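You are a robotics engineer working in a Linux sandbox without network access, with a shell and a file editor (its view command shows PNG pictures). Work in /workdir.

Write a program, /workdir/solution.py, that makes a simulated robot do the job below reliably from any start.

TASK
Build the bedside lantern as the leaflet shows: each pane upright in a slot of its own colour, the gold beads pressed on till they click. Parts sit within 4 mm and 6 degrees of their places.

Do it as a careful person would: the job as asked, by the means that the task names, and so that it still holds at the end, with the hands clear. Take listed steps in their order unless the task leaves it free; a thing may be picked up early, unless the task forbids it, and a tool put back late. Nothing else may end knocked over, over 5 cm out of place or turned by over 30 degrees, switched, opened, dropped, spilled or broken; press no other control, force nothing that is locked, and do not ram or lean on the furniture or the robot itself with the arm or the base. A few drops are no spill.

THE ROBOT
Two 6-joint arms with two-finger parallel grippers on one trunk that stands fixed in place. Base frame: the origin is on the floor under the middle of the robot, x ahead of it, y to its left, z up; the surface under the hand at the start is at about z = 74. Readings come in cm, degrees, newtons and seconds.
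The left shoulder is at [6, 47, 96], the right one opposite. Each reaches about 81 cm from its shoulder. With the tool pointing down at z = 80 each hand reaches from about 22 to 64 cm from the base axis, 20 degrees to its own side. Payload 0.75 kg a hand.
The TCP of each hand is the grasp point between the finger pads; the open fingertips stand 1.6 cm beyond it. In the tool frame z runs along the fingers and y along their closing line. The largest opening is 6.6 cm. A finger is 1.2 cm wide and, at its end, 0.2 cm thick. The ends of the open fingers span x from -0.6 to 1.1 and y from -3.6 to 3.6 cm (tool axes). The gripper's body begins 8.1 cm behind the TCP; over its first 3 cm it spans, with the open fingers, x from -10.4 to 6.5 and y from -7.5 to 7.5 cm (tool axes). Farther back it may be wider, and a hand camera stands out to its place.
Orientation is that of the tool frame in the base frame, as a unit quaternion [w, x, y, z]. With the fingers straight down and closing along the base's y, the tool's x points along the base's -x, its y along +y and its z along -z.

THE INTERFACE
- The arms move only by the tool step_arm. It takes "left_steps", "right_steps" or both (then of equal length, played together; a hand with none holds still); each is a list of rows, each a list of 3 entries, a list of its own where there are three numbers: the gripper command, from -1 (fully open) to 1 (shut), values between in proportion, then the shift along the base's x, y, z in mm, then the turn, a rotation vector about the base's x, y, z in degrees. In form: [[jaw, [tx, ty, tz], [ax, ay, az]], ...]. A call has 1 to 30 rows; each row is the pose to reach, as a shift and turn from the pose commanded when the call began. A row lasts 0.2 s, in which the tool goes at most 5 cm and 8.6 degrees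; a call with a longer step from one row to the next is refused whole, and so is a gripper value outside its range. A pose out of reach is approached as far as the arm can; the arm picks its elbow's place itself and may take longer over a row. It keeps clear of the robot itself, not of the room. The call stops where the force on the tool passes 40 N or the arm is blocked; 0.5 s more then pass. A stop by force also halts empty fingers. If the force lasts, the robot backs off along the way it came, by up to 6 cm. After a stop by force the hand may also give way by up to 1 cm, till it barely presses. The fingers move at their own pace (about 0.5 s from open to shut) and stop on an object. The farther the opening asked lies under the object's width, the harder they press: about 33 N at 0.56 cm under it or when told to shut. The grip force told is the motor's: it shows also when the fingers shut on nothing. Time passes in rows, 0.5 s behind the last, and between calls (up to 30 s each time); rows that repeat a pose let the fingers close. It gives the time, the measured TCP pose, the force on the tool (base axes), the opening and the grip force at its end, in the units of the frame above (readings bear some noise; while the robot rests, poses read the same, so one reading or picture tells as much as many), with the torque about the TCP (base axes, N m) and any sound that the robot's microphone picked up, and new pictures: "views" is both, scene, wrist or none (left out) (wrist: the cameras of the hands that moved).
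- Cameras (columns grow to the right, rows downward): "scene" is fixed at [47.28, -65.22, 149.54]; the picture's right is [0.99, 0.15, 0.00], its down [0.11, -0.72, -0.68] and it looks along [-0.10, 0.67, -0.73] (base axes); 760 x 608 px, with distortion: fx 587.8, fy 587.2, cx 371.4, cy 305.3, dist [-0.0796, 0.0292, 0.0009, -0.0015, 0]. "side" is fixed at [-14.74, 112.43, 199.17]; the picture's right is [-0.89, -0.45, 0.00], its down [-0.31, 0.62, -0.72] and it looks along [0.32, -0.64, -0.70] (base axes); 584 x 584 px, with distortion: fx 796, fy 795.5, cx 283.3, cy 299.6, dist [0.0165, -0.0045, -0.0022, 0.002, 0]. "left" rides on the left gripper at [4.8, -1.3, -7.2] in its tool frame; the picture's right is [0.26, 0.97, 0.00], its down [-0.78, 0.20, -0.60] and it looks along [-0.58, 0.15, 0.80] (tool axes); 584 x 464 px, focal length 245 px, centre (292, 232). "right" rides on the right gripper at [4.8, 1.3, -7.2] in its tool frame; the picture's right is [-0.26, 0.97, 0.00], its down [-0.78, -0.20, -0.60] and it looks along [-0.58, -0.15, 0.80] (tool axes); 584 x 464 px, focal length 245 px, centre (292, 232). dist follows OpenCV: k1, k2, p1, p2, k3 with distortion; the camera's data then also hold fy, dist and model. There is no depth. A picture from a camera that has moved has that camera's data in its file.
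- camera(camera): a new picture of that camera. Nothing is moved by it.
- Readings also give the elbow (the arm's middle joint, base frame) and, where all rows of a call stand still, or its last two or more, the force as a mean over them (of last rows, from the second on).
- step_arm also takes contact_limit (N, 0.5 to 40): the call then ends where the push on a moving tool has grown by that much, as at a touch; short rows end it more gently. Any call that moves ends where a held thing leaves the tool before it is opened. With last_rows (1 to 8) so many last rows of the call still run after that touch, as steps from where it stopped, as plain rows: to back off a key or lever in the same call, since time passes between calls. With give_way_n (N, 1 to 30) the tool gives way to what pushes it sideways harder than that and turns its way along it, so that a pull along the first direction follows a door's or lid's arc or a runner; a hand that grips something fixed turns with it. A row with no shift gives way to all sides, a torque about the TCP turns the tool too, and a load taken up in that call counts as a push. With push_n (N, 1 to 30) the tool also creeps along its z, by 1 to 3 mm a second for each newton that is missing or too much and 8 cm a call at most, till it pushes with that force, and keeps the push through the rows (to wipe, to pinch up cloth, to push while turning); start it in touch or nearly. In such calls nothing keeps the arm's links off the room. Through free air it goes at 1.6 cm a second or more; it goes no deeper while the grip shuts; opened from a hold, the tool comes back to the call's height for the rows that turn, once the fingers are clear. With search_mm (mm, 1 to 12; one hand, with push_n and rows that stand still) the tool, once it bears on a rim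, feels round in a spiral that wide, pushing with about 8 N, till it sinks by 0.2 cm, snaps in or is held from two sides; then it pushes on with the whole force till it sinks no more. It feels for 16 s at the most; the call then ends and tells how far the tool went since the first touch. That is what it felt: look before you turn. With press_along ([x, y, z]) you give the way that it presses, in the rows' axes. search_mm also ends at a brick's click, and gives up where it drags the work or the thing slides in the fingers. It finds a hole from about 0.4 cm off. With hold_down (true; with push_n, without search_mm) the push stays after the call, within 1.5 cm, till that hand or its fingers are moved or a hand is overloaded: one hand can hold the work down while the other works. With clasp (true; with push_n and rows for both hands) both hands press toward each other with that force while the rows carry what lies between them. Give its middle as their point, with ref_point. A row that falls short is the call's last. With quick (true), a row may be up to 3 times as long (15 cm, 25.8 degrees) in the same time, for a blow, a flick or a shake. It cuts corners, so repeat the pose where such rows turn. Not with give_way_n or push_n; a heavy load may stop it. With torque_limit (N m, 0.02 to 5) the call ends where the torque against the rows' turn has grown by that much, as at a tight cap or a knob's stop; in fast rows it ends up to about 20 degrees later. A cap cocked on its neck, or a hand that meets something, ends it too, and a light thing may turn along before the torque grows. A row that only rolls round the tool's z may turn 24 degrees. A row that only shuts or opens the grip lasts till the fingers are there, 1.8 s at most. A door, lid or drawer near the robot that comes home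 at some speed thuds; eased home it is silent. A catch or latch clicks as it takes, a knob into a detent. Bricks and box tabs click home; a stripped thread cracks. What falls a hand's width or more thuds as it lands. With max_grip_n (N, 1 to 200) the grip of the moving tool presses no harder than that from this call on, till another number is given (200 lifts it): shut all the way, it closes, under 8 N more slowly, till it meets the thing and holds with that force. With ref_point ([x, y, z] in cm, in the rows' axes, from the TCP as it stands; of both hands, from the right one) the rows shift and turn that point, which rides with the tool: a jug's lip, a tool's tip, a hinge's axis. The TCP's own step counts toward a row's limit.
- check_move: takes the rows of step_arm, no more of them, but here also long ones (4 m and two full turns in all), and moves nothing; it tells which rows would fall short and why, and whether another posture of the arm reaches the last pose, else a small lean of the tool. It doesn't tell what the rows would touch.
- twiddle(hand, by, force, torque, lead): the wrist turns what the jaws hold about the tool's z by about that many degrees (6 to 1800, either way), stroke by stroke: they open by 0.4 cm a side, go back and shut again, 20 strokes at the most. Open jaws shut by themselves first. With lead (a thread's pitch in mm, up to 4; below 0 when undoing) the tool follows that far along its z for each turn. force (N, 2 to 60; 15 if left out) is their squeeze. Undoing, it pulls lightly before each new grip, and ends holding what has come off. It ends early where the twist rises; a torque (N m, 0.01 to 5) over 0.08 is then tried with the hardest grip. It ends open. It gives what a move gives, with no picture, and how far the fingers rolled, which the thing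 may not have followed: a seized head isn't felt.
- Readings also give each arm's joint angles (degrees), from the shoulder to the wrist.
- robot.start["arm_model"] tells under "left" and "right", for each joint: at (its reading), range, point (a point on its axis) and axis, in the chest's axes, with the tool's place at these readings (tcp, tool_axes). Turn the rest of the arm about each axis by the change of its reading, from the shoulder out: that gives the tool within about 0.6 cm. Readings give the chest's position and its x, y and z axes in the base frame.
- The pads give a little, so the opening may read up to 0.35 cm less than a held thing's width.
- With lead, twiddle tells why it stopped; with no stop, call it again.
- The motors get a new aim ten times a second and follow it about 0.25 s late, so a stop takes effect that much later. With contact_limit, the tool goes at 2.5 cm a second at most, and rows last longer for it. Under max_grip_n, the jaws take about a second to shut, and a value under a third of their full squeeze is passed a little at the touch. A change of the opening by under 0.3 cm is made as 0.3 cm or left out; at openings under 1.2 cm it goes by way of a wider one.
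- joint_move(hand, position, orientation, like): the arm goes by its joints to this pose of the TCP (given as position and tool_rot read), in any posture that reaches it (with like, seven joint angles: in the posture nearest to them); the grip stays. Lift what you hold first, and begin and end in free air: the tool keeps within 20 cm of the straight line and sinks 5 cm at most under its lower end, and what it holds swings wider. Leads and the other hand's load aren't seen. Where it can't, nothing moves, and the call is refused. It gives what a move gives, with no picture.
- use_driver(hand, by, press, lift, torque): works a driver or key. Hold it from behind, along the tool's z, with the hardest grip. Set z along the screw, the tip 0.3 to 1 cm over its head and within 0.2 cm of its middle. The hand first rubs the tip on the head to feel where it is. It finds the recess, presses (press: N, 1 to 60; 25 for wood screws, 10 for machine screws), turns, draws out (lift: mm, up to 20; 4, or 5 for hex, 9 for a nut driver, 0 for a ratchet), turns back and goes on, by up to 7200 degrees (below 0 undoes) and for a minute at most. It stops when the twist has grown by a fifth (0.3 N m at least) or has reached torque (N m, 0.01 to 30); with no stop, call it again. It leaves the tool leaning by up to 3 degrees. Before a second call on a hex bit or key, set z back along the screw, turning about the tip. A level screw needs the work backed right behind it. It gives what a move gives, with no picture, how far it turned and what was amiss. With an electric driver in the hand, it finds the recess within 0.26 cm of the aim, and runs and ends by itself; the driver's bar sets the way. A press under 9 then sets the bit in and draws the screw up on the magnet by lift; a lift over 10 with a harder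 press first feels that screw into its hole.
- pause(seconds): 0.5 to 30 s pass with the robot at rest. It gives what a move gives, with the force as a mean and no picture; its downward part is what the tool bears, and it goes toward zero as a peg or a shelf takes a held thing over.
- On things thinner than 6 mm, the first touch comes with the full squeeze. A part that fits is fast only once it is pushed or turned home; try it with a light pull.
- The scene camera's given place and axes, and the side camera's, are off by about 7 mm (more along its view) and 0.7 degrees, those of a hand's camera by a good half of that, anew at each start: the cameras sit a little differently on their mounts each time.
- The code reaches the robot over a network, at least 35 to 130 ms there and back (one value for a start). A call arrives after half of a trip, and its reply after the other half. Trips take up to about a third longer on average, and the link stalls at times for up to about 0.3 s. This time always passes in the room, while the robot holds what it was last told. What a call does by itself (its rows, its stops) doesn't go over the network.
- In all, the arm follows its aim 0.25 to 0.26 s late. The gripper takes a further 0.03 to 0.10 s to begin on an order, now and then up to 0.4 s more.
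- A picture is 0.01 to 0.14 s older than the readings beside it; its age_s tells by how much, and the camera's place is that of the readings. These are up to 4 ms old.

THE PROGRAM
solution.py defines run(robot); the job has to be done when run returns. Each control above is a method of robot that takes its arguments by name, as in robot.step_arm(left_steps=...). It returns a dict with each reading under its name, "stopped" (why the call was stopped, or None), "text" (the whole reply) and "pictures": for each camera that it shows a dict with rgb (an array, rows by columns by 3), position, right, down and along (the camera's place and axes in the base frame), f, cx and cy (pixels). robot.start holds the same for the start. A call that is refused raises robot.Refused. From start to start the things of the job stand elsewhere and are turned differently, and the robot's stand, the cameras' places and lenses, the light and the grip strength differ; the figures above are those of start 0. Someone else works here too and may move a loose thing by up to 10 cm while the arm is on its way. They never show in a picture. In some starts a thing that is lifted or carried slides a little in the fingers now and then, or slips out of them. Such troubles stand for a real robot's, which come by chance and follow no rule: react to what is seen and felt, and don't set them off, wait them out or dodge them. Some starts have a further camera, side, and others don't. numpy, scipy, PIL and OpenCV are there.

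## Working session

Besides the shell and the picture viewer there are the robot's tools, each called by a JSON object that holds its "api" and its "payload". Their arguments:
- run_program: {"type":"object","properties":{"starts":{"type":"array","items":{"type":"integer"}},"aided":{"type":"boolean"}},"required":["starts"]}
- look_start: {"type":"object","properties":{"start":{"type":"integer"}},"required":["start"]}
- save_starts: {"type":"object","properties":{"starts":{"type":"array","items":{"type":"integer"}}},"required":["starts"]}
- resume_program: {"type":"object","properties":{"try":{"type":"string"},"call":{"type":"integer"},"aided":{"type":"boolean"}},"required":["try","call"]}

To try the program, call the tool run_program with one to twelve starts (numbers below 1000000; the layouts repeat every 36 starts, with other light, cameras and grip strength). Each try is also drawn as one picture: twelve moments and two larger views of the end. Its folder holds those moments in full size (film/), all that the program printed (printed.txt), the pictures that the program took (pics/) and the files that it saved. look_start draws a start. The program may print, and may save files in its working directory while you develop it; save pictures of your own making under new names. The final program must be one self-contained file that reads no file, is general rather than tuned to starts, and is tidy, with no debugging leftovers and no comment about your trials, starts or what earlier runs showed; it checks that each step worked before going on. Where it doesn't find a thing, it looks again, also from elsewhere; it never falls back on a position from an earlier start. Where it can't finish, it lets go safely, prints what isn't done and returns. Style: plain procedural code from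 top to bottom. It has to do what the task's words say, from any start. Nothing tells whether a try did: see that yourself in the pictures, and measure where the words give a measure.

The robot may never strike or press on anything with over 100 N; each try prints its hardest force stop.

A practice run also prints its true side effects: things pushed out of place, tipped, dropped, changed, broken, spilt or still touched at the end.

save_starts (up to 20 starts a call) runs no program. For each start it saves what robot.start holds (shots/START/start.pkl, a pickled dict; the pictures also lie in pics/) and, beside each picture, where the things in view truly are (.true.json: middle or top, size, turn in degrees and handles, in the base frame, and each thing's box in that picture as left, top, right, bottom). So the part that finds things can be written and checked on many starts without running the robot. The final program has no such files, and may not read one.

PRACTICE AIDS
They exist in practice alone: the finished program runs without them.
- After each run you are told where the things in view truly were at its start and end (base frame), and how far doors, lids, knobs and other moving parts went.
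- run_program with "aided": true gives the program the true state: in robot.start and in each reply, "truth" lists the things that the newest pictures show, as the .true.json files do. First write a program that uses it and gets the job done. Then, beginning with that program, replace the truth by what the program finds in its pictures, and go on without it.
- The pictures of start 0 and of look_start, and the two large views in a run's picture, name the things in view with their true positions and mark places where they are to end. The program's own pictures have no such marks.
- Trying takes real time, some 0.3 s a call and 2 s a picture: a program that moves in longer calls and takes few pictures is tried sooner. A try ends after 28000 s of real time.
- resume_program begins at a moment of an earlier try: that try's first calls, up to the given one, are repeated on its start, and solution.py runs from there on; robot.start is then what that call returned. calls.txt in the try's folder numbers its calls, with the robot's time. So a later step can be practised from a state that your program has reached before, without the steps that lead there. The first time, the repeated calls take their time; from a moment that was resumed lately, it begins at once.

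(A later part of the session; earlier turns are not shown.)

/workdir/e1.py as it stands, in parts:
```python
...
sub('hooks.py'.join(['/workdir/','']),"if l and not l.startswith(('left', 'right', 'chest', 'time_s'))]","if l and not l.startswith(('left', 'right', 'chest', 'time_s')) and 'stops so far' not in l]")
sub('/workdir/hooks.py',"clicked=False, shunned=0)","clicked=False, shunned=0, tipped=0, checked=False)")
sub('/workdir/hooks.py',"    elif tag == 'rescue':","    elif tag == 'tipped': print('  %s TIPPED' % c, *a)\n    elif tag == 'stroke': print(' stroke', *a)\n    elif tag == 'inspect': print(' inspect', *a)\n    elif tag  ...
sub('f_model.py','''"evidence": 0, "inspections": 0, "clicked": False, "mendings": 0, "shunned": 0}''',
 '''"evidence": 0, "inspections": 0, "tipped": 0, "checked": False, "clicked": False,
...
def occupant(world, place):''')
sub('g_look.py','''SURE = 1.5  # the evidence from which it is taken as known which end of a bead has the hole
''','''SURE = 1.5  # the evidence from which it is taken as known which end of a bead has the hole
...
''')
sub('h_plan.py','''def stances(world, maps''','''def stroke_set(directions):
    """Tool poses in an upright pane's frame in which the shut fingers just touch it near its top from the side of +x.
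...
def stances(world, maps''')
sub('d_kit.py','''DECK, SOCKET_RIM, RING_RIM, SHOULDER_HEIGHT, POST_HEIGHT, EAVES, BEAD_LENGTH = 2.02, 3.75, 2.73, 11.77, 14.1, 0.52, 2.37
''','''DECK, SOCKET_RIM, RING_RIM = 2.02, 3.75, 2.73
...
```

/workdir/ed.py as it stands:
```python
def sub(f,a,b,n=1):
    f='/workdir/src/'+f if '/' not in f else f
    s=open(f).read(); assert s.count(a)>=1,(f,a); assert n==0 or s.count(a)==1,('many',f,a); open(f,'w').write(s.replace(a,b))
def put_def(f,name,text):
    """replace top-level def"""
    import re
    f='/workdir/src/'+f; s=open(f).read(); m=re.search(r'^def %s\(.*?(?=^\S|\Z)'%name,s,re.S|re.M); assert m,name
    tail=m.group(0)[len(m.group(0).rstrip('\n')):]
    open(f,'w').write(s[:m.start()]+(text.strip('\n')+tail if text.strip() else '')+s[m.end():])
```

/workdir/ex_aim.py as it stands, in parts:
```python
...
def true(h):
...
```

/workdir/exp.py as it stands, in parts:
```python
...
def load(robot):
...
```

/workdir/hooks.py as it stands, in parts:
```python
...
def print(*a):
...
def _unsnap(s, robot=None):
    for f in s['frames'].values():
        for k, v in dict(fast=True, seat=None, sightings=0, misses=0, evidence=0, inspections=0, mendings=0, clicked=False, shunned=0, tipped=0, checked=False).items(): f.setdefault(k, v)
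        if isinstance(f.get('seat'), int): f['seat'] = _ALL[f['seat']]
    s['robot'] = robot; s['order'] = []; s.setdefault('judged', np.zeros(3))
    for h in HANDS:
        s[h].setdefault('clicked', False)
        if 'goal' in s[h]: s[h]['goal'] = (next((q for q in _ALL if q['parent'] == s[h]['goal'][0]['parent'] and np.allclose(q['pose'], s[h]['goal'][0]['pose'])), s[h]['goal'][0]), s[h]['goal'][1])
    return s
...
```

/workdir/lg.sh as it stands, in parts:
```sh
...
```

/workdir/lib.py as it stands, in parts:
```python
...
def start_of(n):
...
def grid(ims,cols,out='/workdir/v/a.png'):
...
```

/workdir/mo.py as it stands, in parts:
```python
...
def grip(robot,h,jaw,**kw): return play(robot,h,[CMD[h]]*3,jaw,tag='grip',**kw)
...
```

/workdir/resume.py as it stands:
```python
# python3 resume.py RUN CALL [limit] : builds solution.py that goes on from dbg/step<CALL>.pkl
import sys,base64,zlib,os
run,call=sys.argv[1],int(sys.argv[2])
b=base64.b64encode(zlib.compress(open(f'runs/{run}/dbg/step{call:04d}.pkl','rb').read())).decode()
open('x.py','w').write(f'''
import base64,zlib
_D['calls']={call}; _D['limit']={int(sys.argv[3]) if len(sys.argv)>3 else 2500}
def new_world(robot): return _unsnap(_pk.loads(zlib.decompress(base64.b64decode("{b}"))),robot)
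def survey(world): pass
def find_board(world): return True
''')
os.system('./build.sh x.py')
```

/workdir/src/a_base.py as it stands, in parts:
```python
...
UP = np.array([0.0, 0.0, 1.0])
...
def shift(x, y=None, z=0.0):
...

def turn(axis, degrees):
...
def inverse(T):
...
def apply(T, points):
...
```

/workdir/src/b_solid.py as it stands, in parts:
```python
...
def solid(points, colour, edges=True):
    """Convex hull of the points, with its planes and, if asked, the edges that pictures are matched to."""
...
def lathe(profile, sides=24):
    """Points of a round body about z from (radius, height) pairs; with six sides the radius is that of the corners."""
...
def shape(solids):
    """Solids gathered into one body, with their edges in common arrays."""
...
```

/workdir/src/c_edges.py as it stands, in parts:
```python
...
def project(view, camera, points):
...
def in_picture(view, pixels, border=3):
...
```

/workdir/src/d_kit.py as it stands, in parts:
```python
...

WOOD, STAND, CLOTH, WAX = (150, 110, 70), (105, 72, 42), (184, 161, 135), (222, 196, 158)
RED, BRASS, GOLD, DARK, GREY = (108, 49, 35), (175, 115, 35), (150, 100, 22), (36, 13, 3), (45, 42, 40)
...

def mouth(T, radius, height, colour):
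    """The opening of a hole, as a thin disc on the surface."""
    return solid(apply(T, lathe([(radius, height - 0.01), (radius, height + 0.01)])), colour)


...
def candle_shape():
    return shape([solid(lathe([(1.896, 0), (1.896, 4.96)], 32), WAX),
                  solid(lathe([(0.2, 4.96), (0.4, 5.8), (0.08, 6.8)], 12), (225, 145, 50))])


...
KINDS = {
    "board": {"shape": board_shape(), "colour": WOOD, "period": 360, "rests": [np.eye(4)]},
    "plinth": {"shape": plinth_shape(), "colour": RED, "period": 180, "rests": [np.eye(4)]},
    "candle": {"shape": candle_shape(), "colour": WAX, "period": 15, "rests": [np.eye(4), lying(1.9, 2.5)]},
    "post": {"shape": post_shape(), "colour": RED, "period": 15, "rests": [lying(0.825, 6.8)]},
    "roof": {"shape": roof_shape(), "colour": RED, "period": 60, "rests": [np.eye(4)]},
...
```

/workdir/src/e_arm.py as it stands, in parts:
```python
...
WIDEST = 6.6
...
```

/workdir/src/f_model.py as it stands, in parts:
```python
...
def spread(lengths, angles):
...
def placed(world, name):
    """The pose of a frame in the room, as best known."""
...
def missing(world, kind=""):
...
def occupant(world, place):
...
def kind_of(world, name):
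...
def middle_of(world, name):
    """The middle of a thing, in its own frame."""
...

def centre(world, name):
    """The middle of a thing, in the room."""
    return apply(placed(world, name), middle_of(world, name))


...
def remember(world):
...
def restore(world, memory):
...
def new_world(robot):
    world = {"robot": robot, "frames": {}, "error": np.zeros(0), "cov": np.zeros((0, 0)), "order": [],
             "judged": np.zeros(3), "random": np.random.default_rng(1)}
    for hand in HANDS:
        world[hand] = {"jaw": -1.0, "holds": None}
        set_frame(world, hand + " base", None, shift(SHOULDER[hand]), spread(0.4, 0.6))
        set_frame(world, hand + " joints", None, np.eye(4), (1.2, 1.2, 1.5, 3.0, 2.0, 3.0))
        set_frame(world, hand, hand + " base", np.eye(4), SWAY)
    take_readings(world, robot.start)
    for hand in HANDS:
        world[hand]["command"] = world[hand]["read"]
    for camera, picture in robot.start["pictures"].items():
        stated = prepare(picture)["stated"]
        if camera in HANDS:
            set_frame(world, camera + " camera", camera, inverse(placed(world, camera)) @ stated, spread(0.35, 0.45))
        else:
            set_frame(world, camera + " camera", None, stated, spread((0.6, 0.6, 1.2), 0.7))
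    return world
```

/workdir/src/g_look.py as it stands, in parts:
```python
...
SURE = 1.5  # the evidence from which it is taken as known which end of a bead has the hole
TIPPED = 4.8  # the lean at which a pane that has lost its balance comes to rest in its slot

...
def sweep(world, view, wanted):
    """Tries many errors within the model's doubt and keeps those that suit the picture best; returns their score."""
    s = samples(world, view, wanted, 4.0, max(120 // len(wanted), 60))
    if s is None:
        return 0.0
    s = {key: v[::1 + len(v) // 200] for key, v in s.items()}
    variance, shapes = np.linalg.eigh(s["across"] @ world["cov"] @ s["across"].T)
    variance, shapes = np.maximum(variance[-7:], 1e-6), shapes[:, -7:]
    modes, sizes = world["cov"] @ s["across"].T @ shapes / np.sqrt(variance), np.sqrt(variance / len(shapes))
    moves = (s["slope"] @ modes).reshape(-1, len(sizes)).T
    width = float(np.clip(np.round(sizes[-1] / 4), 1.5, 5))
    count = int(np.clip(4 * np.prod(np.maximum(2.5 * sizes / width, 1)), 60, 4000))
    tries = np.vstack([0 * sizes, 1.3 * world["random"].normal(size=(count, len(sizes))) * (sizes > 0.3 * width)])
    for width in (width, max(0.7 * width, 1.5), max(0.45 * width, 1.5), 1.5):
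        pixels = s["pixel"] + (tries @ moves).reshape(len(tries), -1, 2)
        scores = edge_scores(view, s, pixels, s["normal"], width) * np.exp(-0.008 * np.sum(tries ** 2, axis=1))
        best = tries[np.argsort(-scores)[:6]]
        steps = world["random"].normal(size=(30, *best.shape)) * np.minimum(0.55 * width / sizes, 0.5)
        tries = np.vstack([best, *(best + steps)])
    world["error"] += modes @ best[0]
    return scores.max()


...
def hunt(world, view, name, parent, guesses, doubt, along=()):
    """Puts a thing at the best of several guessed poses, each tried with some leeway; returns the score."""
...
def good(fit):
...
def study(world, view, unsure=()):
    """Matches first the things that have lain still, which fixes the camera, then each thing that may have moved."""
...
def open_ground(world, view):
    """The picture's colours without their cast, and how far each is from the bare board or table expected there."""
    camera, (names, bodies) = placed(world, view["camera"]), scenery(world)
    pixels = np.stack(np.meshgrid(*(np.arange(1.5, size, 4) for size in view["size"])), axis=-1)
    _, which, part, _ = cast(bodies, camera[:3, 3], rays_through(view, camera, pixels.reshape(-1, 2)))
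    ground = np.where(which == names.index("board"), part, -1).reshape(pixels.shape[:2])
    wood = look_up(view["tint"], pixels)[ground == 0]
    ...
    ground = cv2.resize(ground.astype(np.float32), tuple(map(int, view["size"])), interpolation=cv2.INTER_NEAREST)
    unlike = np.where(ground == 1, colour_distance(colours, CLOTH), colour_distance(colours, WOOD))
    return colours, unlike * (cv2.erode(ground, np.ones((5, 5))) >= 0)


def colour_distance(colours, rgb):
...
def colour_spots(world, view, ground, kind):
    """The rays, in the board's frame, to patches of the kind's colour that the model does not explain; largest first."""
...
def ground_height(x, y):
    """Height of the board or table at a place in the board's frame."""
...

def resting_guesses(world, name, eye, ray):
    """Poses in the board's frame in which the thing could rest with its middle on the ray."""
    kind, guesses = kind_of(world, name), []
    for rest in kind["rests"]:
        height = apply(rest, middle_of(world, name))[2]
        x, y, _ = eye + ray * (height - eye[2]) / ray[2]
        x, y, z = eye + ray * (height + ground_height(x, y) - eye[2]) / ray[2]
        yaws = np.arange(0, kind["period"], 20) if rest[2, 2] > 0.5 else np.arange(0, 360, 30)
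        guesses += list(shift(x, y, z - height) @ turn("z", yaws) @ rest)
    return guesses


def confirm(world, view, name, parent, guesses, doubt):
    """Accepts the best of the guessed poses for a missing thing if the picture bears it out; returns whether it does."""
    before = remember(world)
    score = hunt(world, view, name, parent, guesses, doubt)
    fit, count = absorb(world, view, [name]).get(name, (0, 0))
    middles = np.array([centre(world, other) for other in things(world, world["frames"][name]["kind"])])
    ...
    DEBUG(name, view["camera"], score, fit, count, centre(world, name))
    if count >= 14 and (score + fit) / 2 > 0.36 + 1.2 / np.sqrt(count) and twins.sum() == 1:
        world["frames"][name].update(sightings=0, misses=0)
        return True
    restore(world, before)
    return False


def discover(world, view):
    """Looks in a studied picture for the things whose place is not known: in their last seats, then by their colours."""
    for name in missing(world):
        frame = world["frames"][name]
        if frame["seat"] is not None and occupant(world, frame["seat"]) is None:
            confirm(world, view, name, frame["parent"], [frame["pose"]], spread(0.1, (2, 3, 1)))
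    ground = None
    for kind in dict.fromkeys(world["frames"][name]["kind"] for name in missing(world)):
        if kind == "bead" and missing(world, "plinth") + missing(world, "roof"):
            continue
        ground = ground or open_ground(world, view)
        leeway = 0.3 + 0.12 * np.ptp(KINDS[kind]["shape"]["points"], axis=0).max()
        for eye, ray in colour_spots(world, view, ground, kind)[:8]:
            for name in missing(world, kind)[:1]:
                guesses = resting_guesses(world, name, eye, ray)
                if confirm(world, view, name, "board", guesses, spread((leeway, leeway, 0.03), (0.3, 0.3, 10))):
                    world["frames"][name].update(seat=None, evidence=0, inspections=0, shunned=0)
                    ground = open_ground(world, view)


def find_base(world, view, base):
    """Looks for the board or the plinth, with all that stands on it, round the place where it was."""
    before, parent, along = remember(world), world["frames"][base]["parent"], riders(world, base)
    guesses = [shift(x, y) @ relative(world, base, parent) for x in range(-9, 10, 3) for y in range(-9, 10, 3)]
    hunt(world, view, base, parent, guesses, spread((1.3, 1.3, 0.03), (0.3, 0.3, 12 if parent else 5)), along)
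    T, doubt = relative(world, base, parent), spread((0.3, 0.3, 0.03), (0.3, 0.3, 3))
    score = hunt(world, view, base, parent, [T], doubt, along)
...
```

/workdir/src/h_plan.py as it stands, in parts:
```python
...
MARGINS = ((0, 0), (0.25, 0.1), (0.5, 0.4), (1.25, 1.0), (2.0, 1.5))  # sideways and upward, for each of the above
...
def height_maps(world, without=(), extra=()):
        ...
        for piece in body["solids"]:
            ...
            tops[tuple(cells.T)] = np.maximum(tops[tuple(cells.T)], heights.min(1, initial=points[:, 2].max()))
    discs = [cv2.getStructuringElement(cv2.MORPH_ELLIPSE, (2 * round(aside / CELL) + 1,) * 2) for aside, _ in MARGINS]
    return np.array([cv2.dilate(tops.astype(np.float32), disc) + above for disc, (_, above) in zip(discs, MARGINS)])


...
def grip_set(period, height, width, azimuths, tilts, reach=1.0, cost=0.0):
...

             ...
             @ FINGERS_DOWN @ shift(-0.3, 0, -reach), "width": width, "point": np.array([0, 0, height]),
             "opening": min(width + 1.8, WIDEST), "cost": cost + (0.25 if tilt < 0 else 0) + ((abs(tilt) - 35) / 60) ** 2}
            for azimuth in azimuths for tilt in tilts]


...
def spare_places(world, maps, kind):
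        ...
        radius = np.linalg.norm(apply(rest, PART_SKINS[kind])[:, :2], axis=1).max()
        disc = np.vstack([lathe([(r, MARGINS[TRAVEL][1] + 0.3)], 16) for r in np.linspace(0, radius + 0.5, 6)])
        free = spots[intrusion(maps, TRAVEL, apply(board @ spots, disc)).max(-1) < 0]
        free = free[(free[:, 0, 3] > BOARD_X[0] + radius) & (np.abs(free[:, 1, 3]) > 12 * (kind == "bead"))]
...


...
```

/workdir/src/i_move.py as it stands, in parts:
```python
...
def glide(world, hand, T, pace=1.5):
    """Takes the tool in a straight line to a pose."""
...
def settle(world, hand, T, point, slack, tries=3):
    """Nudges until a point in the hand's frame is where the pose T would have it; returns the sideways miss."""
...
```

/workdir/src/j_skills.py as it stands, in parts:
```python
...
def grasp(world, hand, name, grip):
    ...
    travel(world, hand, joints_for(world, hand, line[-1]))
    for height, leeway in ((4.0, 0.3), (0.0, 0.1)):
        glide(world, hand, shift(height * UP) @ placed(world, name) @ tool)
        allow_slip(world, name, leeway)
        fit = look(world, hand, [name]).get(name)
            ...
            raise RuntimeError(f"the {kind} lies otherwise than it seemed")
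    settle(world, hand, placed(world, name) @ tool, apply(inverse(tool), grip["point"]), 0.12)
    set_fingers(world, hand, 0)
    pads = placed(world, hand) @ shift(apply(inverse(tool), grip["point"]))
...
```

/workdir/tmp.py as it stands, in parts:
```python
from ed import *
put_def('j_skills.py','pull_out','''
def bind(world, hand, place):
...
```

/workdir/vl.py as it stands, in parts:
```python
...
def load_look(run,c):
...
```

{"api": "run_program", "payload": {"starts": [42], "aided": true}}

```text
start 42: the program ran to its end; ended at 141 s after 61 calls; force stops 0; side effects: none; picture: runs/040_start42/film.png
truly, at the start (base frame, cm): lantern plinth middle [45.2, 13.5, 76.5], turned -89.0 degrees; electric candle middle [57.3, -4.0, 78.0], turned 4.0 degrees; lantern post middle [32.5, -1.8, 81.7], turned -89.0 degrees; lantern post middle [32.6, -6.2, 81.7], turned -89.0 degrees; lantern post middle [32.6, -10.6, 81.7], turned -89.0 degrees; lantern post middle [32.7, -15.0, 81.7], turned -89.0 degrees; lantern post middle [32.8, -19.4, 81.7], turned -89.0 degrees; lantern post middle [32.9, -23.8, 81.7], turned -89.0 degrees; green pane middle [34.9, 49.3, 80.4], turned -89.0 degrees; blue pane middle [35.0, 40.3, 80.4], turned -89.0 degrees; orange pane middle [35.2, 31.3, 80.4], turned -89.0 degrees; green pane middle [50.0, 40.5, 80.4], turned -89.0 degrees; blue pane middle [50.2, 31.5, 80.4], turned -89.0 degrees; orange pane middle [49.9, 49.5, 80.4], turned -89.0 degrees; lantern roof middle [49.7, -22.3, 77.4], turned 25.0 degrees; gold bead middle [28.8, 42.1, 75.4], turned -50.0 degrees
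truly, at the end (base frame, cm): lantern plinth middle [45.2, 13.5, 76.5], turned -89.0 degrees; electric candle middle [57.3, -4.0, 78.0], turned 4.0 degrees; lantern post middle [32.5, -1.8, 81.7], turned -89.0 degrees; lantern post middle [32.6, -6.2, 81.7], turned -89.0 degrees; lantern post middle [32.6, -10.6, 81.7], turned -89.0 degrees; lantern post middle [32.7, -15.0, 81.7], turned -89.0 degrees; lantern post middle [32.8, -19.4, 81.7], turned -89.0 degrees; lantern post middle [32.9, -23.8, 81.7], turned -89.0 degrees; green pane middle [34.9, 49.3, 80.4], turned -89.0 degrees; blue pane middle [35.0, 40.3, 80.4], turned -89.0 degrees; orange pane middle [35.2, 31.3, 80.4], turned -89.0 degrees; green pane middle [50.0, 40.5, 80.4], turned -89.0 degrees; blue pane middle [50.2, 31.5, 80.4], turned -89.0 degrees; orange pane middle [49.9, 49.5, 80.4], turned -89.0 degrees; lantern roof middle [49.7, -22.3, 77.4], turned 25.0 degrees; gold bead middle [28.8, 42.1, 75.4], turned -50.0 degrees
END by dev stop
```

```bash
cd /workdir && export OMP_NUM_THREADS=1 OPENBLAS_NUM_THREADS=1 && grep -c candle runs/040_start42/dbg/log.txt; cat > t1.py <<'EOF'
from vl import *
import lib
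lib.DEBUG=lambda *a:None
ims=[]
for f in sorted(glob.glob('runs/040_start42/dbg/look*.pkl'))[:18]:
    c=int(f[-8:-4]); w,v,u=load_look('040_start42',c); study(w,v); g=open_ground(w,v); colours,unlike=g
    cd=colour_distance(colours,WAX); mask=cd<np.minimum(.8*unlike-.03,.35)
    p,d=project(v,placed(w,v['camera']),np.array([57.3,-4,77])); p=p.astype(int)
    if not in_picture(v,p,10) or d<5: continue
    print(c,v['camera'],v['rgb'][p[1],p[0]],cd[p[1],p[0]].round(2),unlike[p[1],p[0]].round(2),len(colour_spots(w,v,g,'candle')),d.round())
    im=v['rgb'].astype(np.uint8)[...,::-1]; m2=im.copy(); m2[mask]=(255,0,255)
    if d<50 or c<8: ims+=[cv2.resize(i[max(p[1]-50,0):p[1]+50,max(p[0]-60,0):p[0]+60],None,fx=2,fy=2) for i in (im,m2)]
grid(ims[:12],4)
EOF
python3 t1.py
```

```text
36
6 scene camera [199.37 186.65 159.95] 0.06 0.03 1 194.0
7 scene camera [199.42 186.72 160.88] 0.06 0.02 1 193.0
8 side camera [254.98 254.32 238.73] 0.09 0.11 7 149.0
10 left camera [30.52 24.7  20.12] 0.42 0.0 1 56.0
12 left camera [30.71 26.29 23.13] 0.33 0.0 5 40.0
14 left camera [132.16 106.4   74.38] 0.16 0.19 1 67.0
16 left camera [135.06 108.78  76.16] 0.15 0.17 2 41.0
18 left camera [157.42 127.73  89.27] 0.18 0.22 2 38.0
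20 left camera [144.04 114.76  79.6 ] 0.19 0.2 1 45.0
25 left camera [168.02 131.4   92.2 ] 0.21 0.22 0 43.0
29 right camera [210.57 172.55 130.57] 0.07 0.11 0 50.0
31 right camera [200.8  162.66 123.02] 0.1 0.13 1 41.0
33 right camera [171.95 137.14  97.89] 0.12 0.14 0 38.0
35 right camera [44.34 38.56 30.89] 0.29 0.0 2 25.0
37 right camera [236.04 205.11 168.1 ] 0.06 0.05 0 28.0
39 right camera [189.64 152.62 112.64] 0.1 0.12 2 34.0
41 right camera [26.9  21.18 18.  ] 0.48 0.0 0 29.0
```

View /workdir/v/a.png

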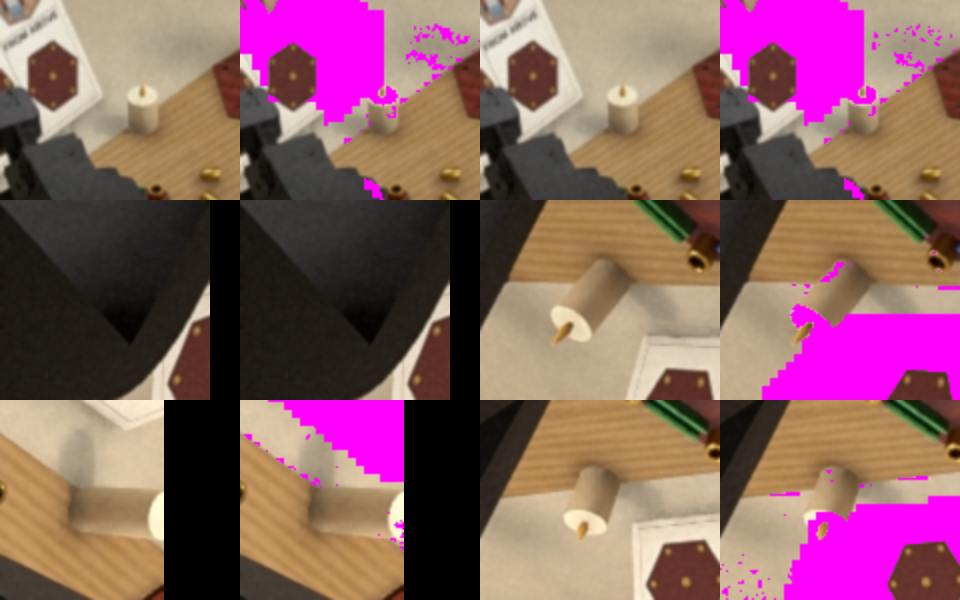

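```bash
cd /workdir && export OMP_NUM_THREADS=1 OPENBLAS_NUM_THREADS=1 && cat > t1.py <<'EOF'
from lib import *
import lib
lib.DEBUG=lambda *a:None
ims=[]
for n in list(range(36))+[42]:
    d=start_of(n); f=[x for x in json.load(open(f'shots/{n}/pics/000_scene.true.json'))['things'] if 'candle' in x['name']]
    if not f: continue
    l,t,r,b=f[0]['box']; cx,cy=(l+r)//2,(t+b)//2; R=int(.9*max(r-l,b-t)); im=d['pictures']['scene']['rgb'][max(cy-R,0):cy+R,max(cx-R,0):cx+R,::-1]
    ims.append(cv2.resize(im,(100,100)))
grid(ims,10)
EOF
python3 t1.py && echo ok
```

```text
ok
```

View /workdir/v/a.png

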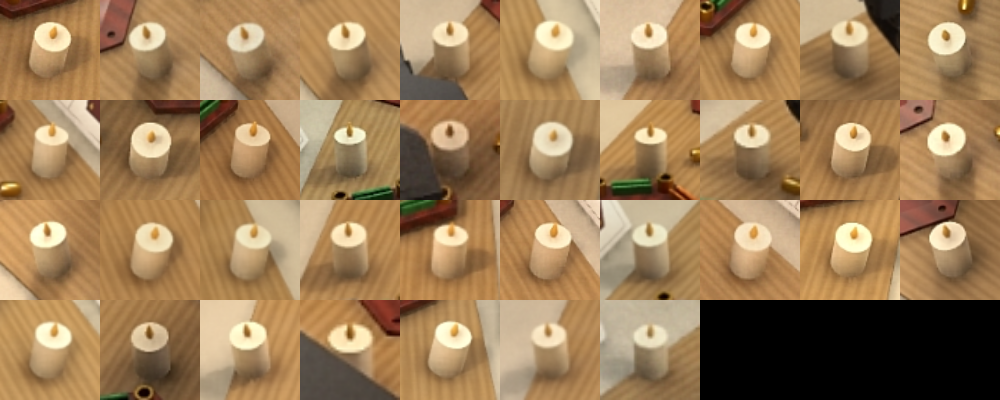

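```bash
cd /workdir && export OMP_NUM_THREADS=1 OPENBLAS_NUM_THREADS=1 && cat > t1.py <<'EOF'
import pickle,glob,re,numpy as np
np.set_printoptions(linewidth=200,suppress=True,precision=2)
Z=[]
for d in sorted(glob.glob('runs/02[01]_*')):
    L=open(d+'/dbg/log.txt').read().split('\n'); on=False
    for l in L:
        if l.startswith(' plan'): on=l
        if on and 'settle' in l: Z.append((np.array(l.split('[')[1].strip(' ]').split(),float),d[-2:],on[6:12])); on=False
A=np.array([z[0] for z in Z]); print(len(A),A.mean(0),A.std(0),np.percentile(np.linalg.norm(A[:,:2],axis=1),[50,90,99]),np.percentile(A[:,2],[1,3,10,50,90,99]))
print([(z[0][2],z[1],z[2]) for z in Z if z[0][2]<-.4])
EOF
python3 t1.py; sed -n 1,40p src/b_solid.py | grep -n "def " 
```

```text
327 [-0.01  0.   -0.08] [0.1  0.1  0.16] [0.11 0.22 0.41] [-0.98 -0.31 -0.2  -0.06  0.06  0.19]
[(np.float64(-1.07), '44', 'bead 0'), (np.float64(-1.07), '44', 'bead 0'), (np.float64(-1.07), '44', 'bead 0'), (np.float64(-0.71), '44', 'bead 0'), (np.float64(-1.08), '44', 'bead 0')]
5:def solid(points, colour, edges=True):
22:def lathe(profile, sides=24):
30:def box(xs, ys, zs):
34:def shape(solids):
```

```bash
cd /workdir && cat > e3.py <<'EOF'
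from ed import *
sub('d_kit.py','(184, 161, 135), (222, 196, 158)','(184, 161, 135), (208, 181, 143)')
sub('d_kit.py','''def mouth(T, radius, height, colour):
    """The opening of a hole, as a thin disc on the surface."""''','''def mouth(T, radius, height, colour):
    """A thin disc on a surface: the opening of a hole, or a face that catches the light."""''')
sub('d_kit.py','mouth(','disc(',0)
sub('d_kit.py','''    return shape([solid(lathe([(1.896, 0), (1.896, 4.96)], 32), WAX),
''','''    return shape([solid(lathe([(1.896, 0), (1.896, 4.95)]), WAX), disc(np.eye(4), 1.9, 4.96, (255, 238, 200)),
''')
sub('h_plan.py','''        disc = np.vstack([lathe([(r, MARGINS''','''        footprint = np.vstack([lathe([(r, MARGINS''')
sub('h_plan.py','apply(board @ spots, disc)','apply(board @ spots, footprint)')
sub('h_plan.py','''    discs = [cv2''','''    brushes = [cv2''')
sub('h_plan.py','''tops.astype(np.float32), disc) + above for disc, (_, above) in zip(discs, MARGINS)''','''tops.astype(np.float32), brush) + above for brush, (_, above) in zip(brushes, MARGINS)''')
sub('g_look.py','''    return scores.max()
''','''    return scores.max() * min(len(s["pixel"]) / 10, 1)
''')
sub('g_look.py','np.where(ground == 1, colour_distance','np.where(ground > 0, colour_distance')
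put_def('g_look.py','resting_guesses','''
def resting_guesses(world, name, eye, ray):
    """Poses in the board's frame in which the thing could rest with its middle on the ray; a long thing may slope."""
    kind, guesses = kind_of(world, name), []
    slopes = list(shift(0, 0, 1.4) @ turn("y", [-14, 14]) @ kind["rests"][0]) if is_long(world, name) else []
    for rest in kind["rests"] + slopes:
        height = apply(rest, middle_of(world, name))[2]
        x, y, _ = eye + ray * (height - eye[2]) / ray[2]
        x, y, z = eye + ray * (height + ground_height(x, y) - eye[2]) / ray[2]
        yaws = np.arange(0, kind["period"], 20) if rest[2, 2] > 0.5 else np.arange(0, 360, 30)
        guesses += list(shift(x, y, z - height) @ turn("z", yaws) @ rest)
    return guesses
''')
sub('f_model.py','''def centre(world, name):''','''def is_long(world, name):
    return middle_of(world, name)[2] > 5


def centre(world, name):''')
put_def('g_look.py','discover','''
def discover(world, view):
    """Looks in a studied picture for the things whose place is not known: in their last seats, then by their colours.

    The candle has nearly the colour of the table, so until it has been handled its shape is tried all over the board.
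    """
    for name in missing(world):
        frame = world["frames"][name]
        if frame["seat"] is not None and occupant(world, frame["seat"]) is None:
            confirm(world, view, name, frame["parent"], [frame["pose"]], spread(0.1, (2, 3, 1)))
    if missing(world, "candle") and confirm(world, view, "candle", "board", BOARD_GRID, spread((1.6, 1.6, 0.03), 0.3)):
        world["frames"]["candle"]["seat"] = None
    ground = None
    for kind in dict.fromkeys(world["frames"][name]["kind"] for name in missing(world)):
        if kind == "bead" and missing(world, "plinth") + missing(world, "roof") or kind == "candle" and not world["begun"]:
            continue
        ground = ground or open_ground(world, view)
        leeway = 0.3 + 0.12 * np.ptp(KINDS[kind]["shape"]["points"], axis=0).max()
        for eye, ray in colour_spots(world, view, ground, kind)[:8]:
            for name in missing(world, kind)[:1]:
                rocking = 5.0 if is_long(world, name) else 0.3
                doubt = spread((leeway, leeway, 0.1 * rocking), (rocking, rocking, 10))
                if confirm(world, view, name, "board", resting_guesses(world, name, eye, ray), doubt):
                    world["frames"][name].update(seat=None, fast=False, tipped=0, evidence=0, inspections=0, shunned=0)
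                    ground = open_ground(world, view)
''')
sub('g_look.py','''TIPPED = 4.8 ''','''BOARD_GRID = [shift(x, y) for x in range(-17, 12, 4) for y in range(-40, 41, 4)]
TIPPED = 4.8 ''')
sub('f_model.py','''"judged": np.zeros(3), "random"''','''"begun": False, "judged": np.zeros(3), "random"''')
sub('/workdir/hooks.py',"s.setdefault('judged', np.zeros(3))","s.setdefault('judged', np.zeros(3)); s.setdefault('begun', False)")
sub('j_skills.py','''    for height, leeway in ((4.0, 0.3), (0.0, 0.1)):
        glide(world, hand, shift(height * UP) @ placed(world, name) @ tool)
''','''    world["begun"] = True
    for height, leeway, tries in ((4.0, 0.3, 0), (1.6, 0.1, 1), (0.0, 0.1, 3)):
        glide(world, hand, shift(height * UP) @ placed(world, name) @ tool)
''')
sub('j_skills.py','''    settle(world, hand, placed(world, name) @ tool, apply(inverse(tool), grip["point"]), 0.12)
''','''        goal = shift(height * UP) @ placed(world, name) @ tool
        if height == 0 and (placed(world, hand) - goal)[2, 3] > 0.55:
            raise RuntimeError(f"the fingers met something beside the {kind}")
        settle(world, hand, goal, apply(inverse(tool), grip["point"]), 0.12, tries)
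''')
sub('h_plan.py','min(width + 1.8, WIDEST)','min(width + 1.6, WIDEST)')
EOF
python3 e3.py; export OMP_NUM_THREADS=1 OPENBLAS_NUM_THREADS=1; cat > t1.py <<'EOF'
from vl import *
import lib
lib.DEBUG=lambda *a:print(' ',a[1][:5],'%.2f %.2f/%d'%a[2:5],a[5],end='') if a[0]=='candle' else None
for f in sorted(glob.glob('runs/040_start42/dbg/look*.pkl'))[:19]:
    c=int(f[-8:-4]); w,v,u=load_look('040_start42',c); w['frames']['candle']['known']=False; study(w,v); t=time.time(); discover(w,v); print('',c,not missing(w,'candle'),'%.1fs'%(time.time()-t))
EOF
python3 t1.py
```

```text
  scene 0.72 0.07/5 [50.64 22.11 78.01] 6 False 1.0s
  scene 0.72 0.00/0 [53.52 22.08 78.01] 7 False 1.0s
  side  0.78 0.00/0 [50.25 32.71 77.99] 8 False 1.5s
  left  0.63 0.00/0 [51.22 29.86 78.02] 10 False 1.1s
  left  0.76 0.00/0 [52.19 29.27 78.01] 12 False 0.8s
  left  0.77 0.73/5 [38.35 27.81 77.99] 14 False 1.2s
  left  0.68 0.72/72 [56.77 -4.54 78.03] 16 True 1.7s
  left  0.69 0.74/57 [56.68 -4.47 78.01] 18 True 1.6s
  left  0.85 0.00/0 [52.18 33.22 77.99] 20 False 1.5s
  left  0.72 0.33/81 [48.49  8.09 78.  ] 22 True 1.2s
  left  0.72 0.21/6 [42.55 -1.85 78.  ] 25 False 1.5s
  right 0.55 0.65/57 [56.64 -4.44 78.02] 29 True 1.3s
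  right 0.54 0.65/71 [56.95 -4.14 78.  ] 31 True 0.8s
  right 0.51 0.65/73 [57.12 -4.1  78.03] 33 True 1.1s
  right 0.62 0.00/0 [32.71 30.55 78.  ] 35 False 1.1s
  right 0.61 0.70/118 [57.14 -4.11 78.04] 37 True 1.1s
  right 0.75 0.00/0 [37.3  44.61 78.  ] 39 False 1.1s
  right 0.54 0.26/101 [54.31 16.38 78.03] 41 False 0.9s
  right 0.64 0.14/8 [37.88 34.62 77.99] 43 False 0.9s
```

```bash
cd /workdir && export OMP_NUM_THREADS=1 OPENBLAS_NUM_THREADS=1; grep -h "found?" runs/02[01]_*/dbg/log.txt | sed 's/bead [0-9]/bead/; s/pane [0-9]/pane/; s/post [0-9]/post/; s/\// /' | awk '$6>=14 && ($4+$5)/2>0.36+1.2/sqrt($6) && $5<0.47 {print $2,$3,$4,$5,$6}' | tr '\n' ';'; cat > t1.py <<'EOF'
from vl import *
import lib
lib.DEBUG=lambda *a:last.append(a) if a[0]=='candle' else None
for f in sorted(glob.glob('runs/040_start42/dbg/look*.pkl'))[:19]:
    c=int(f[-8:-4]); w,v,u=load_look('040_start42',c); w['frames']['candle']['known']=False; study(w,v); m=remember(w); o=''
    for eye,ray in colour_spots(w,v,open_ground(w,v),'candle')[:8]:
        last=[]
        if confirm(w,v,'candle','board',resting_guesses(w,'candle',eye,ray)[:1],spread((1.1,1.1,.03),.3)): o+=' spot %.2f %.2f/%d'%last[-1][2:5]+str(last[-1][5].round())
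        restore(w,m)
    t=time.time()
    for y in range(-40,41,4):
        last=[]
        if confirm(w,v,'candle','board',shift(np.arange(-17,12,4),y),spread((1.6,1.6,.03),.3)): o+=' row %.2f %.2f/%d'%last[-1][2:5]+str(last[-1][5].round())
        restore(w,m)
    print(c,v['camera'][:5],o,'%.1fs'%(time.time()-t))
EOF
echo; python3 t1.py
```

```text
candle right 0.69 0.45 46;candle right 0.69 0.39 49;pane left 0.70 0.38 113;candle right 0.65 0.40 54;pane left 0.68 0.38 112;pane left 0.59 0.46 167;pane left 0.51 0.39 187;pane left 0.68 0.38 112;pane left 0.64 0.40 104;plinth left 0.68 0.33 88;plinth left 0.69 0.32 84;
6 scene  row 0.50 0.67/46[54. -5. 78.] row 0.52 0.67/46[54. -5. 78.] row 0.46 0.67/46[54. -5. 78.] 0.9s
7 scene  row 0.50 0.67/46[54. -5. 78.] row 0.53 0.68/46[54. -5. 78.] row 0.46 0.68/46[54. -5. 78.] row 0.52 0.68/46[54. -5. 78.] 0.9s
8 side   spot 0.54 0.68/62[55. -4. 78.] row 0.48 0.67/62[55. -4. 78.] row 0.53 0.68/62[55. -4. 78.] row 0.55 0.68/62[55. -4. 78.] 1.1s
10 left   1.1s
12 left   0.7s
14 left   row 0.55 0.71/37[57. -5. 78.] row 0.59 0.70/36[57. -5. 78.] row 0.53 0.70/33[57. -5. 78.] row 0.47 0.73/31[57. -5. 78.] 1.1s
16 left   row 0.64 0.72/71[57. -5. 78.] row 0.68 0.71/70[57. -5. 78.] row 0.65 0.72/71[57. -5. 78.] row 0.59 0.71/72[57. -5. 78.] 1.1s
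18 left   row 0.68 0.71/58[57. -4. 78.] row 0.50 0.71/58[57. -4. 78.] 1.1s
20 left   row 0.60 0.69/60[57. -4. 78.] row 0.56 0.69/61[57. -4. 78.] 1.1s
22 left   row 0.73 0.32/83[48.  8. 78.] 1.1s
25 left   row 0.58 0.63/57[57. -5. 78.] row 0.48 0.61/57[57. -5. 78.] 1.1s
29 right  row 0.55 0.65/57[57. -4. 78.] row 0.52 0.65/57[57. -4. 78.] 1.1s
31 right  row 0.54 0.65/71[57. -4. 78.] row 0.54 0.64/72[57. -4. 78.] 0.8s
33 right  spot 0.41 0.65/71[57. -4. 78.] row 0.43 0.66/73[57. -4. 78.] row 0.50 0.66/71[57. -4. 78.] row 0.51 0.65/72[57. -4. 78.] 1.3s
35 right  1.3s
37 right  row 0.62 0.69/119[57. -4. 78.] row 0.56 0.69/119[57. -4. 78.] 1.2s
39 right  row 0.54 0.66/37[57. -4. 78.] 1.2s
41 right  1.1s
43 right  spot 0.63 0.68/143[57. -4. 78.] row 0.50 0.68/146[57. -4. 78.] row 0.50 0.69/142[57. -4. 78.] 1.1s
```

```bash
cd /workdir && python3 - <<'EOF'
from ed import *
sub('g_look.py','''BOARD_GRID = [shift(x, y) for x in range(-17, 12, 4) for y in range(-40, 41, 4)]
''','')
sub('g_look.py','''    if missing(world, "candle") and confirm(world, view, "candle", "board", BOARD_GRID, spread((1.6, 1.6, 0.03), 0.3)):
        world["frames"]["candle"]["seat"] = None
''','''    for y in range(-40, 41, 4):
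        if missing(world, "candle"):
            confirm(world, view, "candle", "board", shift(np.arange(-17, 12, 4), y), spread((1.6, 1.6, 0.03), 0.3))
''')
sub('g_look.py','''    if count >= 14 and (score + fit) / 2 > 0.36 + 1.2 / np.sqrt(count) and twins.sum() == 1:
        world["frames"][name].update(sightings=0, misses=0)
''','''    if count >= 14 and good((fit, count)) and (score + fit) / 2 > 0.36 + 1.2 / np.sqrt(count) and twins.sum() == 1:
        world["frames"][name].update(sightings=0, misses=0, inspections=0, seat=place)
        if place is None:
            world["frames"][name].update(fast=False, tipped=0, evidence=0, shunned=0)
''')
sub('g_look.py','def confirm(world, view, name, parent, guesses, doubt):','def confirm(world, view, name, guesses, doubt, place=None):')
sub('g_look.py','''    score = hunt(world, view, name, parent, guesses, doubt)
    fit, count''','''    score = hunt(world, view, name, place["parent"] if place else "board", guesses, doubt)
    fit, count''')
sub('g_look.py','''confirm(world, view, name, frame["parent"], [frame["pose"]], spread(0.1, (2, 3, 1)))''','''confirm(world, view, name, [frame["pose"]], spread(0.1, (2, 3, 1)), frame["seat"])''')
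sub('g_look.py','''"candle", "board", shift(np.arange''','''"candle", shift(np.arange''')
sub('g_look.py','''                if confirm(world, view, name, "board", resting_guesses(world, name, eye, ray), doubt):
                    world["frames"][name].update(seat=None, fast=False, tipped=0, evidence=0, inspections=0, shunned=0)
''','''                if confirm(world, view, name, resting_guesses(world, name, eye, ray), doubt):
''')
EOF
export OMP_NUM_THREADS=1 OPENBLAS_NUM_THREADS=1; ls runs/021_start41/dbg runs/021_start52/dbg runs/021_start39/dbg | grep step | tr '\n' ' '; python3 resume.py 021_start41 508 760
```

```text
step0044.pkl step0082.pkl step0114.pkl step0144.pkl step0163.pkl step0199.pkl step0328.pkl step0046.pkl step0087.pkl step0119.pkl step0149.pkl step0187.pkl step0219.pkl step0248.pkl step0278.pkl step0317.pkl step0349.pkl step0380.pkl step0411.pkl step0444.pkl step0476.pkl step0508.pkl step0540.pkl step0580.pkl step0616.pkl step0649.pkl step0668.pkl step0673.pkl step0697.pkl step0702.pkl step0755.pkl step0780.pkl step0820.pkl step0837.pkl step0045.pkl step0080.pkl step0111.pkl step0127.pkl step0143.pkl step0172.pkl step0213.pkl step0247.pkl step0286.pkl step0299.pkl step0336.pkl step0370.pkl step0401.pkl step0449.pkl step0481.pkl step0497.pkl step0536.pkl step0568.pkl step0695.pkl step0820.pkl 
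```

{"api": "resume_program", "payload": {"try": "021_start41", "call": 508, "aided": true}}

```text
start 41: the program ran to its end; ended at 1076 s after 185 calls; force stops 0; side effects: none; picture: runs/041_start41/film.png
truly, at the start (base frame, cm): lantern plinth middle [51.5, 3.0, 76.5], turned -90.0 degrees; electric candle middle [62.3, -12.6, 78.0], turned 69.0 degrees; lantern post middle [38.5, -12.0, 81.7], turned -90.0 degrees; lantern post middle [38.5, -16.4, 81.7], turned -90.0 degrees; lantern post middle [38.5, -20.8, 81.7], turned -90.0 degrees; lantern post middle [38.5, -25.2, 81.7], turned -90.0 degrees; lantern post middle [38.5, -29.6, 81.7], turned -90.0 degrees; lantern post middle [38.5, -34.0, 81.7], turned -90.0 degrees; green pane middle [41.8, 39.0, 80.4], turned -90.0 degrees; blue pane middle [41.8, 30.0, 80.4], turned -90.0 degrees; orange pane middle [41.8, 21.0, 80.4], turned -90.0 degrees; green pane middle [56.8, 30.0, 80.4], turned -90.0 degrees; blue pane middle [56.8, 21.0, 80.4], turned -90.0 degrees; orange pane middle [56.8, 39.0, 80.4], turned -90.0 degrees; lantern roof middle [55.1, -31.3, 77.4], turned 161.0 degrees; gold bead middle [35.1, -13.0, 75.4], turned 47.0 degrees
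truly, at the end (base frame, cm): lantern plinth middle [51.5, 3.0, 76.5], turned -90.0 degrees; electric candle middle [51.5, 3.0, 80.0], turned 79.0 degrees; lantern post middle [58.2, -0.9, 83.7], turned 13.0 degrees; lantern post middle [51.5, 10.8, 83.7], turned -55.0 degrees; lantern post middle [44.7, 6.9, 83.7], turned -10.0 degrees; lantern post middle [58.2, 6.9, 83.7], turned -79.0 degrees; lantern post middle [51.4, -4.8, 83.7], turned 12.0 degrees; lantern post middle [44.7, -0.9, 83.7], turned -4.0 degrees; green pane middle [45.2, 22.3, 75.8], turned 33.0 degrees; blue pane middle [44.7, 3.0, 82.4], turned -90.0 degrees; orange pane middle [54.8, 8.8, 82.4], turned -30.0 degrees; green pane middle [54.8, -2.9, 82.4], turned -150.0 degrees; blue pane middle [58.2, 3.0, 82.4], turned -90.0 degrees; orange pane middle [47.9, -2.9, 82.4], turned 150.0 degrees; lantern roof middle [55.1, -31.3, 77.4], turned 161.0 degrees; gold bead middle [35.1, -13.0, 75.4], turned 47.0 degrees
Not done: green pane, roof, bead, bead, bead, bead, bead, bead.
END t=1076 cpu=14 calls=693
```

```bash
cd /workdir && W=130 sh lg.sh 041_start41 508 700 | grep -v " look \|settle" | awk '$1!="found?" || $5>0.4' | head -60
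```

```text
#508 t=0 cpu=0 STEP roof top
   leans t=   0   0.1/? -4.7/?  0.2/? -0.1/? -2.0/?  4.7/?
  #509 TIPPED pane 0 scene camera 40 [0.49 0.   0.01]
  #509 TIPPED pane 4 scene camera 47 [0.07 0.12 0.55]
 inspect pane 2 left
 inspect pane 5 right
 inspect pane 2 right
  #518 TIPPED pane 2 right camera 33 [0.31 0.05 0.03]
 inspect pane 5 left
The green pane is not where it was.
 inspect pane 5 right
    found? pane 2 scene 0.75 0.63/168 [45.4  22.47 76.5 ]
 stroke pane 0 0.6072560054769465 left [ 0.   -0.5  -0.87] 3.3 0.73
#539 t=845 cpu=5 STEP green pane slot2
   leans t= 845   0.2/0 -5.3/5     .  -0.3/0 -2.1/2  5.1/5
 inspect pane 0 left
 inspect pane 5 right
 inspect pane 0 right
The orange pane is no longer in its slot.
    found? pane 0 scene 0.52 0.56/114 [54.66  9.02 82.21]
 stroke pane 0 0.6112812310435396 left [ 0.   -0.5  -0.87] 3.3 0.73
#564 t=886 cpu=7 STEP green pane slot2
   leans t= 886   0.1/0  6.1/5     .  -0.4/0 -2.3/2  5.2/5
 inspect pane 0 left
The orange pane is no longer in its slot.
 inspect pane 5 right
    found? pane 0 right 0.41 0.67/66 [54.71  8.64 82.01]
 inspect pane 0 left
 inspect pane 5 left
 inspect pane 0 right
 inspect pane 5 right
 stroke pane 0 0.6125217241583387 left [ 0.   -0.5  -0.87] 3.3 0.73
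#589 t=923 cpu=8 STEP green pane slot2
   leans t= 923   0.1/0 -5.9/5     .  -0.4/0 -2.5/2  5.2/5
  #590 TIPPED pane 0 scene camera 40 [0.06 0.04 0.48]
  #590 TIPPED pane 5 scene camera 37 [0.32 0.02 0.04]
 stroke pane 0 0.6097582830698802 left [ 0.   -0.5  -0.87] 3.3 0.73
#602 t=939 cpu=9 STEP green pane slot2
   leans t= 939   0.1/0  4.2/5     .  -0.4/0 -2.6/2  5.2/5
 stroke pane 0 0.6075449543338006 left [ 0.   -0.5  -0.87] 3.3 0.73
#614 t=954 cpu=10 STEP green pane slot2
   leans t= 954   0.1/0  4.3/0     .  -0.4/0 -2.8/3  5.2/5
  #615 TIPPED pane 0 scene camera 41 [0.05 0.58 0.  ]
 stroke pane 4 1.2861558139586653 right [ 0.    0.64 -0.77] 3.3 0.73
#629 t=977 cpu=10 STEP green pane slot2
   leans t= 977   0.1/0 -0.1/0     .  -0.4/0 -3.2/3  5.1/5
  #630 TIPPED pane 4 scene camera 44 [0.5  0.05 0.1 ]
 stroke pane 4 1.293860177044807 right [ 0.    0.64 -0.77] 3.3 0.73
#642 t=994 cpu=11 STEP green pane slot2
   leans t= 994   0.0/0 -0.3/0     .  -0.2/0 -3.4/3 -4.9/5
 stroke pane 4 1.2974181416585189 right [ 0.    0.64 -0.77] 3.3 0.73
#656 t=1011 cpu=12 STEP green pane slot2
   leans t=1011   0.0/0 -0.3/0     .  -0.2/0 -3.5/3 -4.9/1
  #657 TIPPED pane 4 scene camera 52 [0.08 0.31 0.06]
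 stroke pane 5 1.4656513922855174 left [ 0.    0.64 -0.77] 3.3 0.73
#671 t=1037 cpu=12 STEP green pane slot2
   leans t=1037  -0.0/0 -0.3/0     .  -0.3/0 -3.2/5 -0.6/0
 inspect pane 5 right
 stroke pane 5 8.830530180286983 left [ 0.    0.64 -0.77] 3.3 0.73
#688 t=1063 cpu=13 STEP green pane slot2
```

```bash
cd /workdir && export OMP_NUM_THREADS=1 OPENBLAS_NUM_THREADS=1; W=110 sh lg.sh 041_start41 538 550 | grep " look \|inspect"; W=130 sh lg.sh 041_start41 688 700 | tail -5;  L=$(W=110 sh lg.sh 041_start41 538 550 | grep " look " | awk '{print substr($1,2)}' | head -5 | tr '\n' ' '); python3 vl.py 041_start41 $L 689 -z plinth -s 0.8 > /dev/null; python3 vl.py 041_start41 $L 689 -s 0.8 | cut -c1-20
```

```text
  #539 look left  n7 mean 0.63 LOW pane 0 0.16/16
  #540 look scene n20 mean 0.54 LOW pane 0 0.32/135
 inspect pane 0 left
  #543 look left  n17 mean 0.60 LOW pane 0 0.32/89 LOW post 2 0.27/62
 inspect pane 5 right
  #545 look right n19 mean 0.53 LOW post 2 0.33/97 LOW pane 0 0.19/35
 inspect pane 0 right
  #547 look right n16 mean 0.52 LOW pane 0 0.13/85 LOW post 2 0.32/115
   leans t=1063   0.0/0 -0.2/0     .  -0.4/0 -5.1/1  0.2/0
  #689 TIPPED pane 5 scene camera 36 [0.   0.52 0.05]
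  #689 look scene n21 mean 0.55 LOW bead 3 0.32/13
Not done: green pane, roof, bead, bead, bead, bead, bead, bead.
END t=1076 cpu=14 calls=693
539 left camera boar
540 scene camera bea
543 left camera bead
545 right camera bea
547 right camera bea
689 scene camera bea
```

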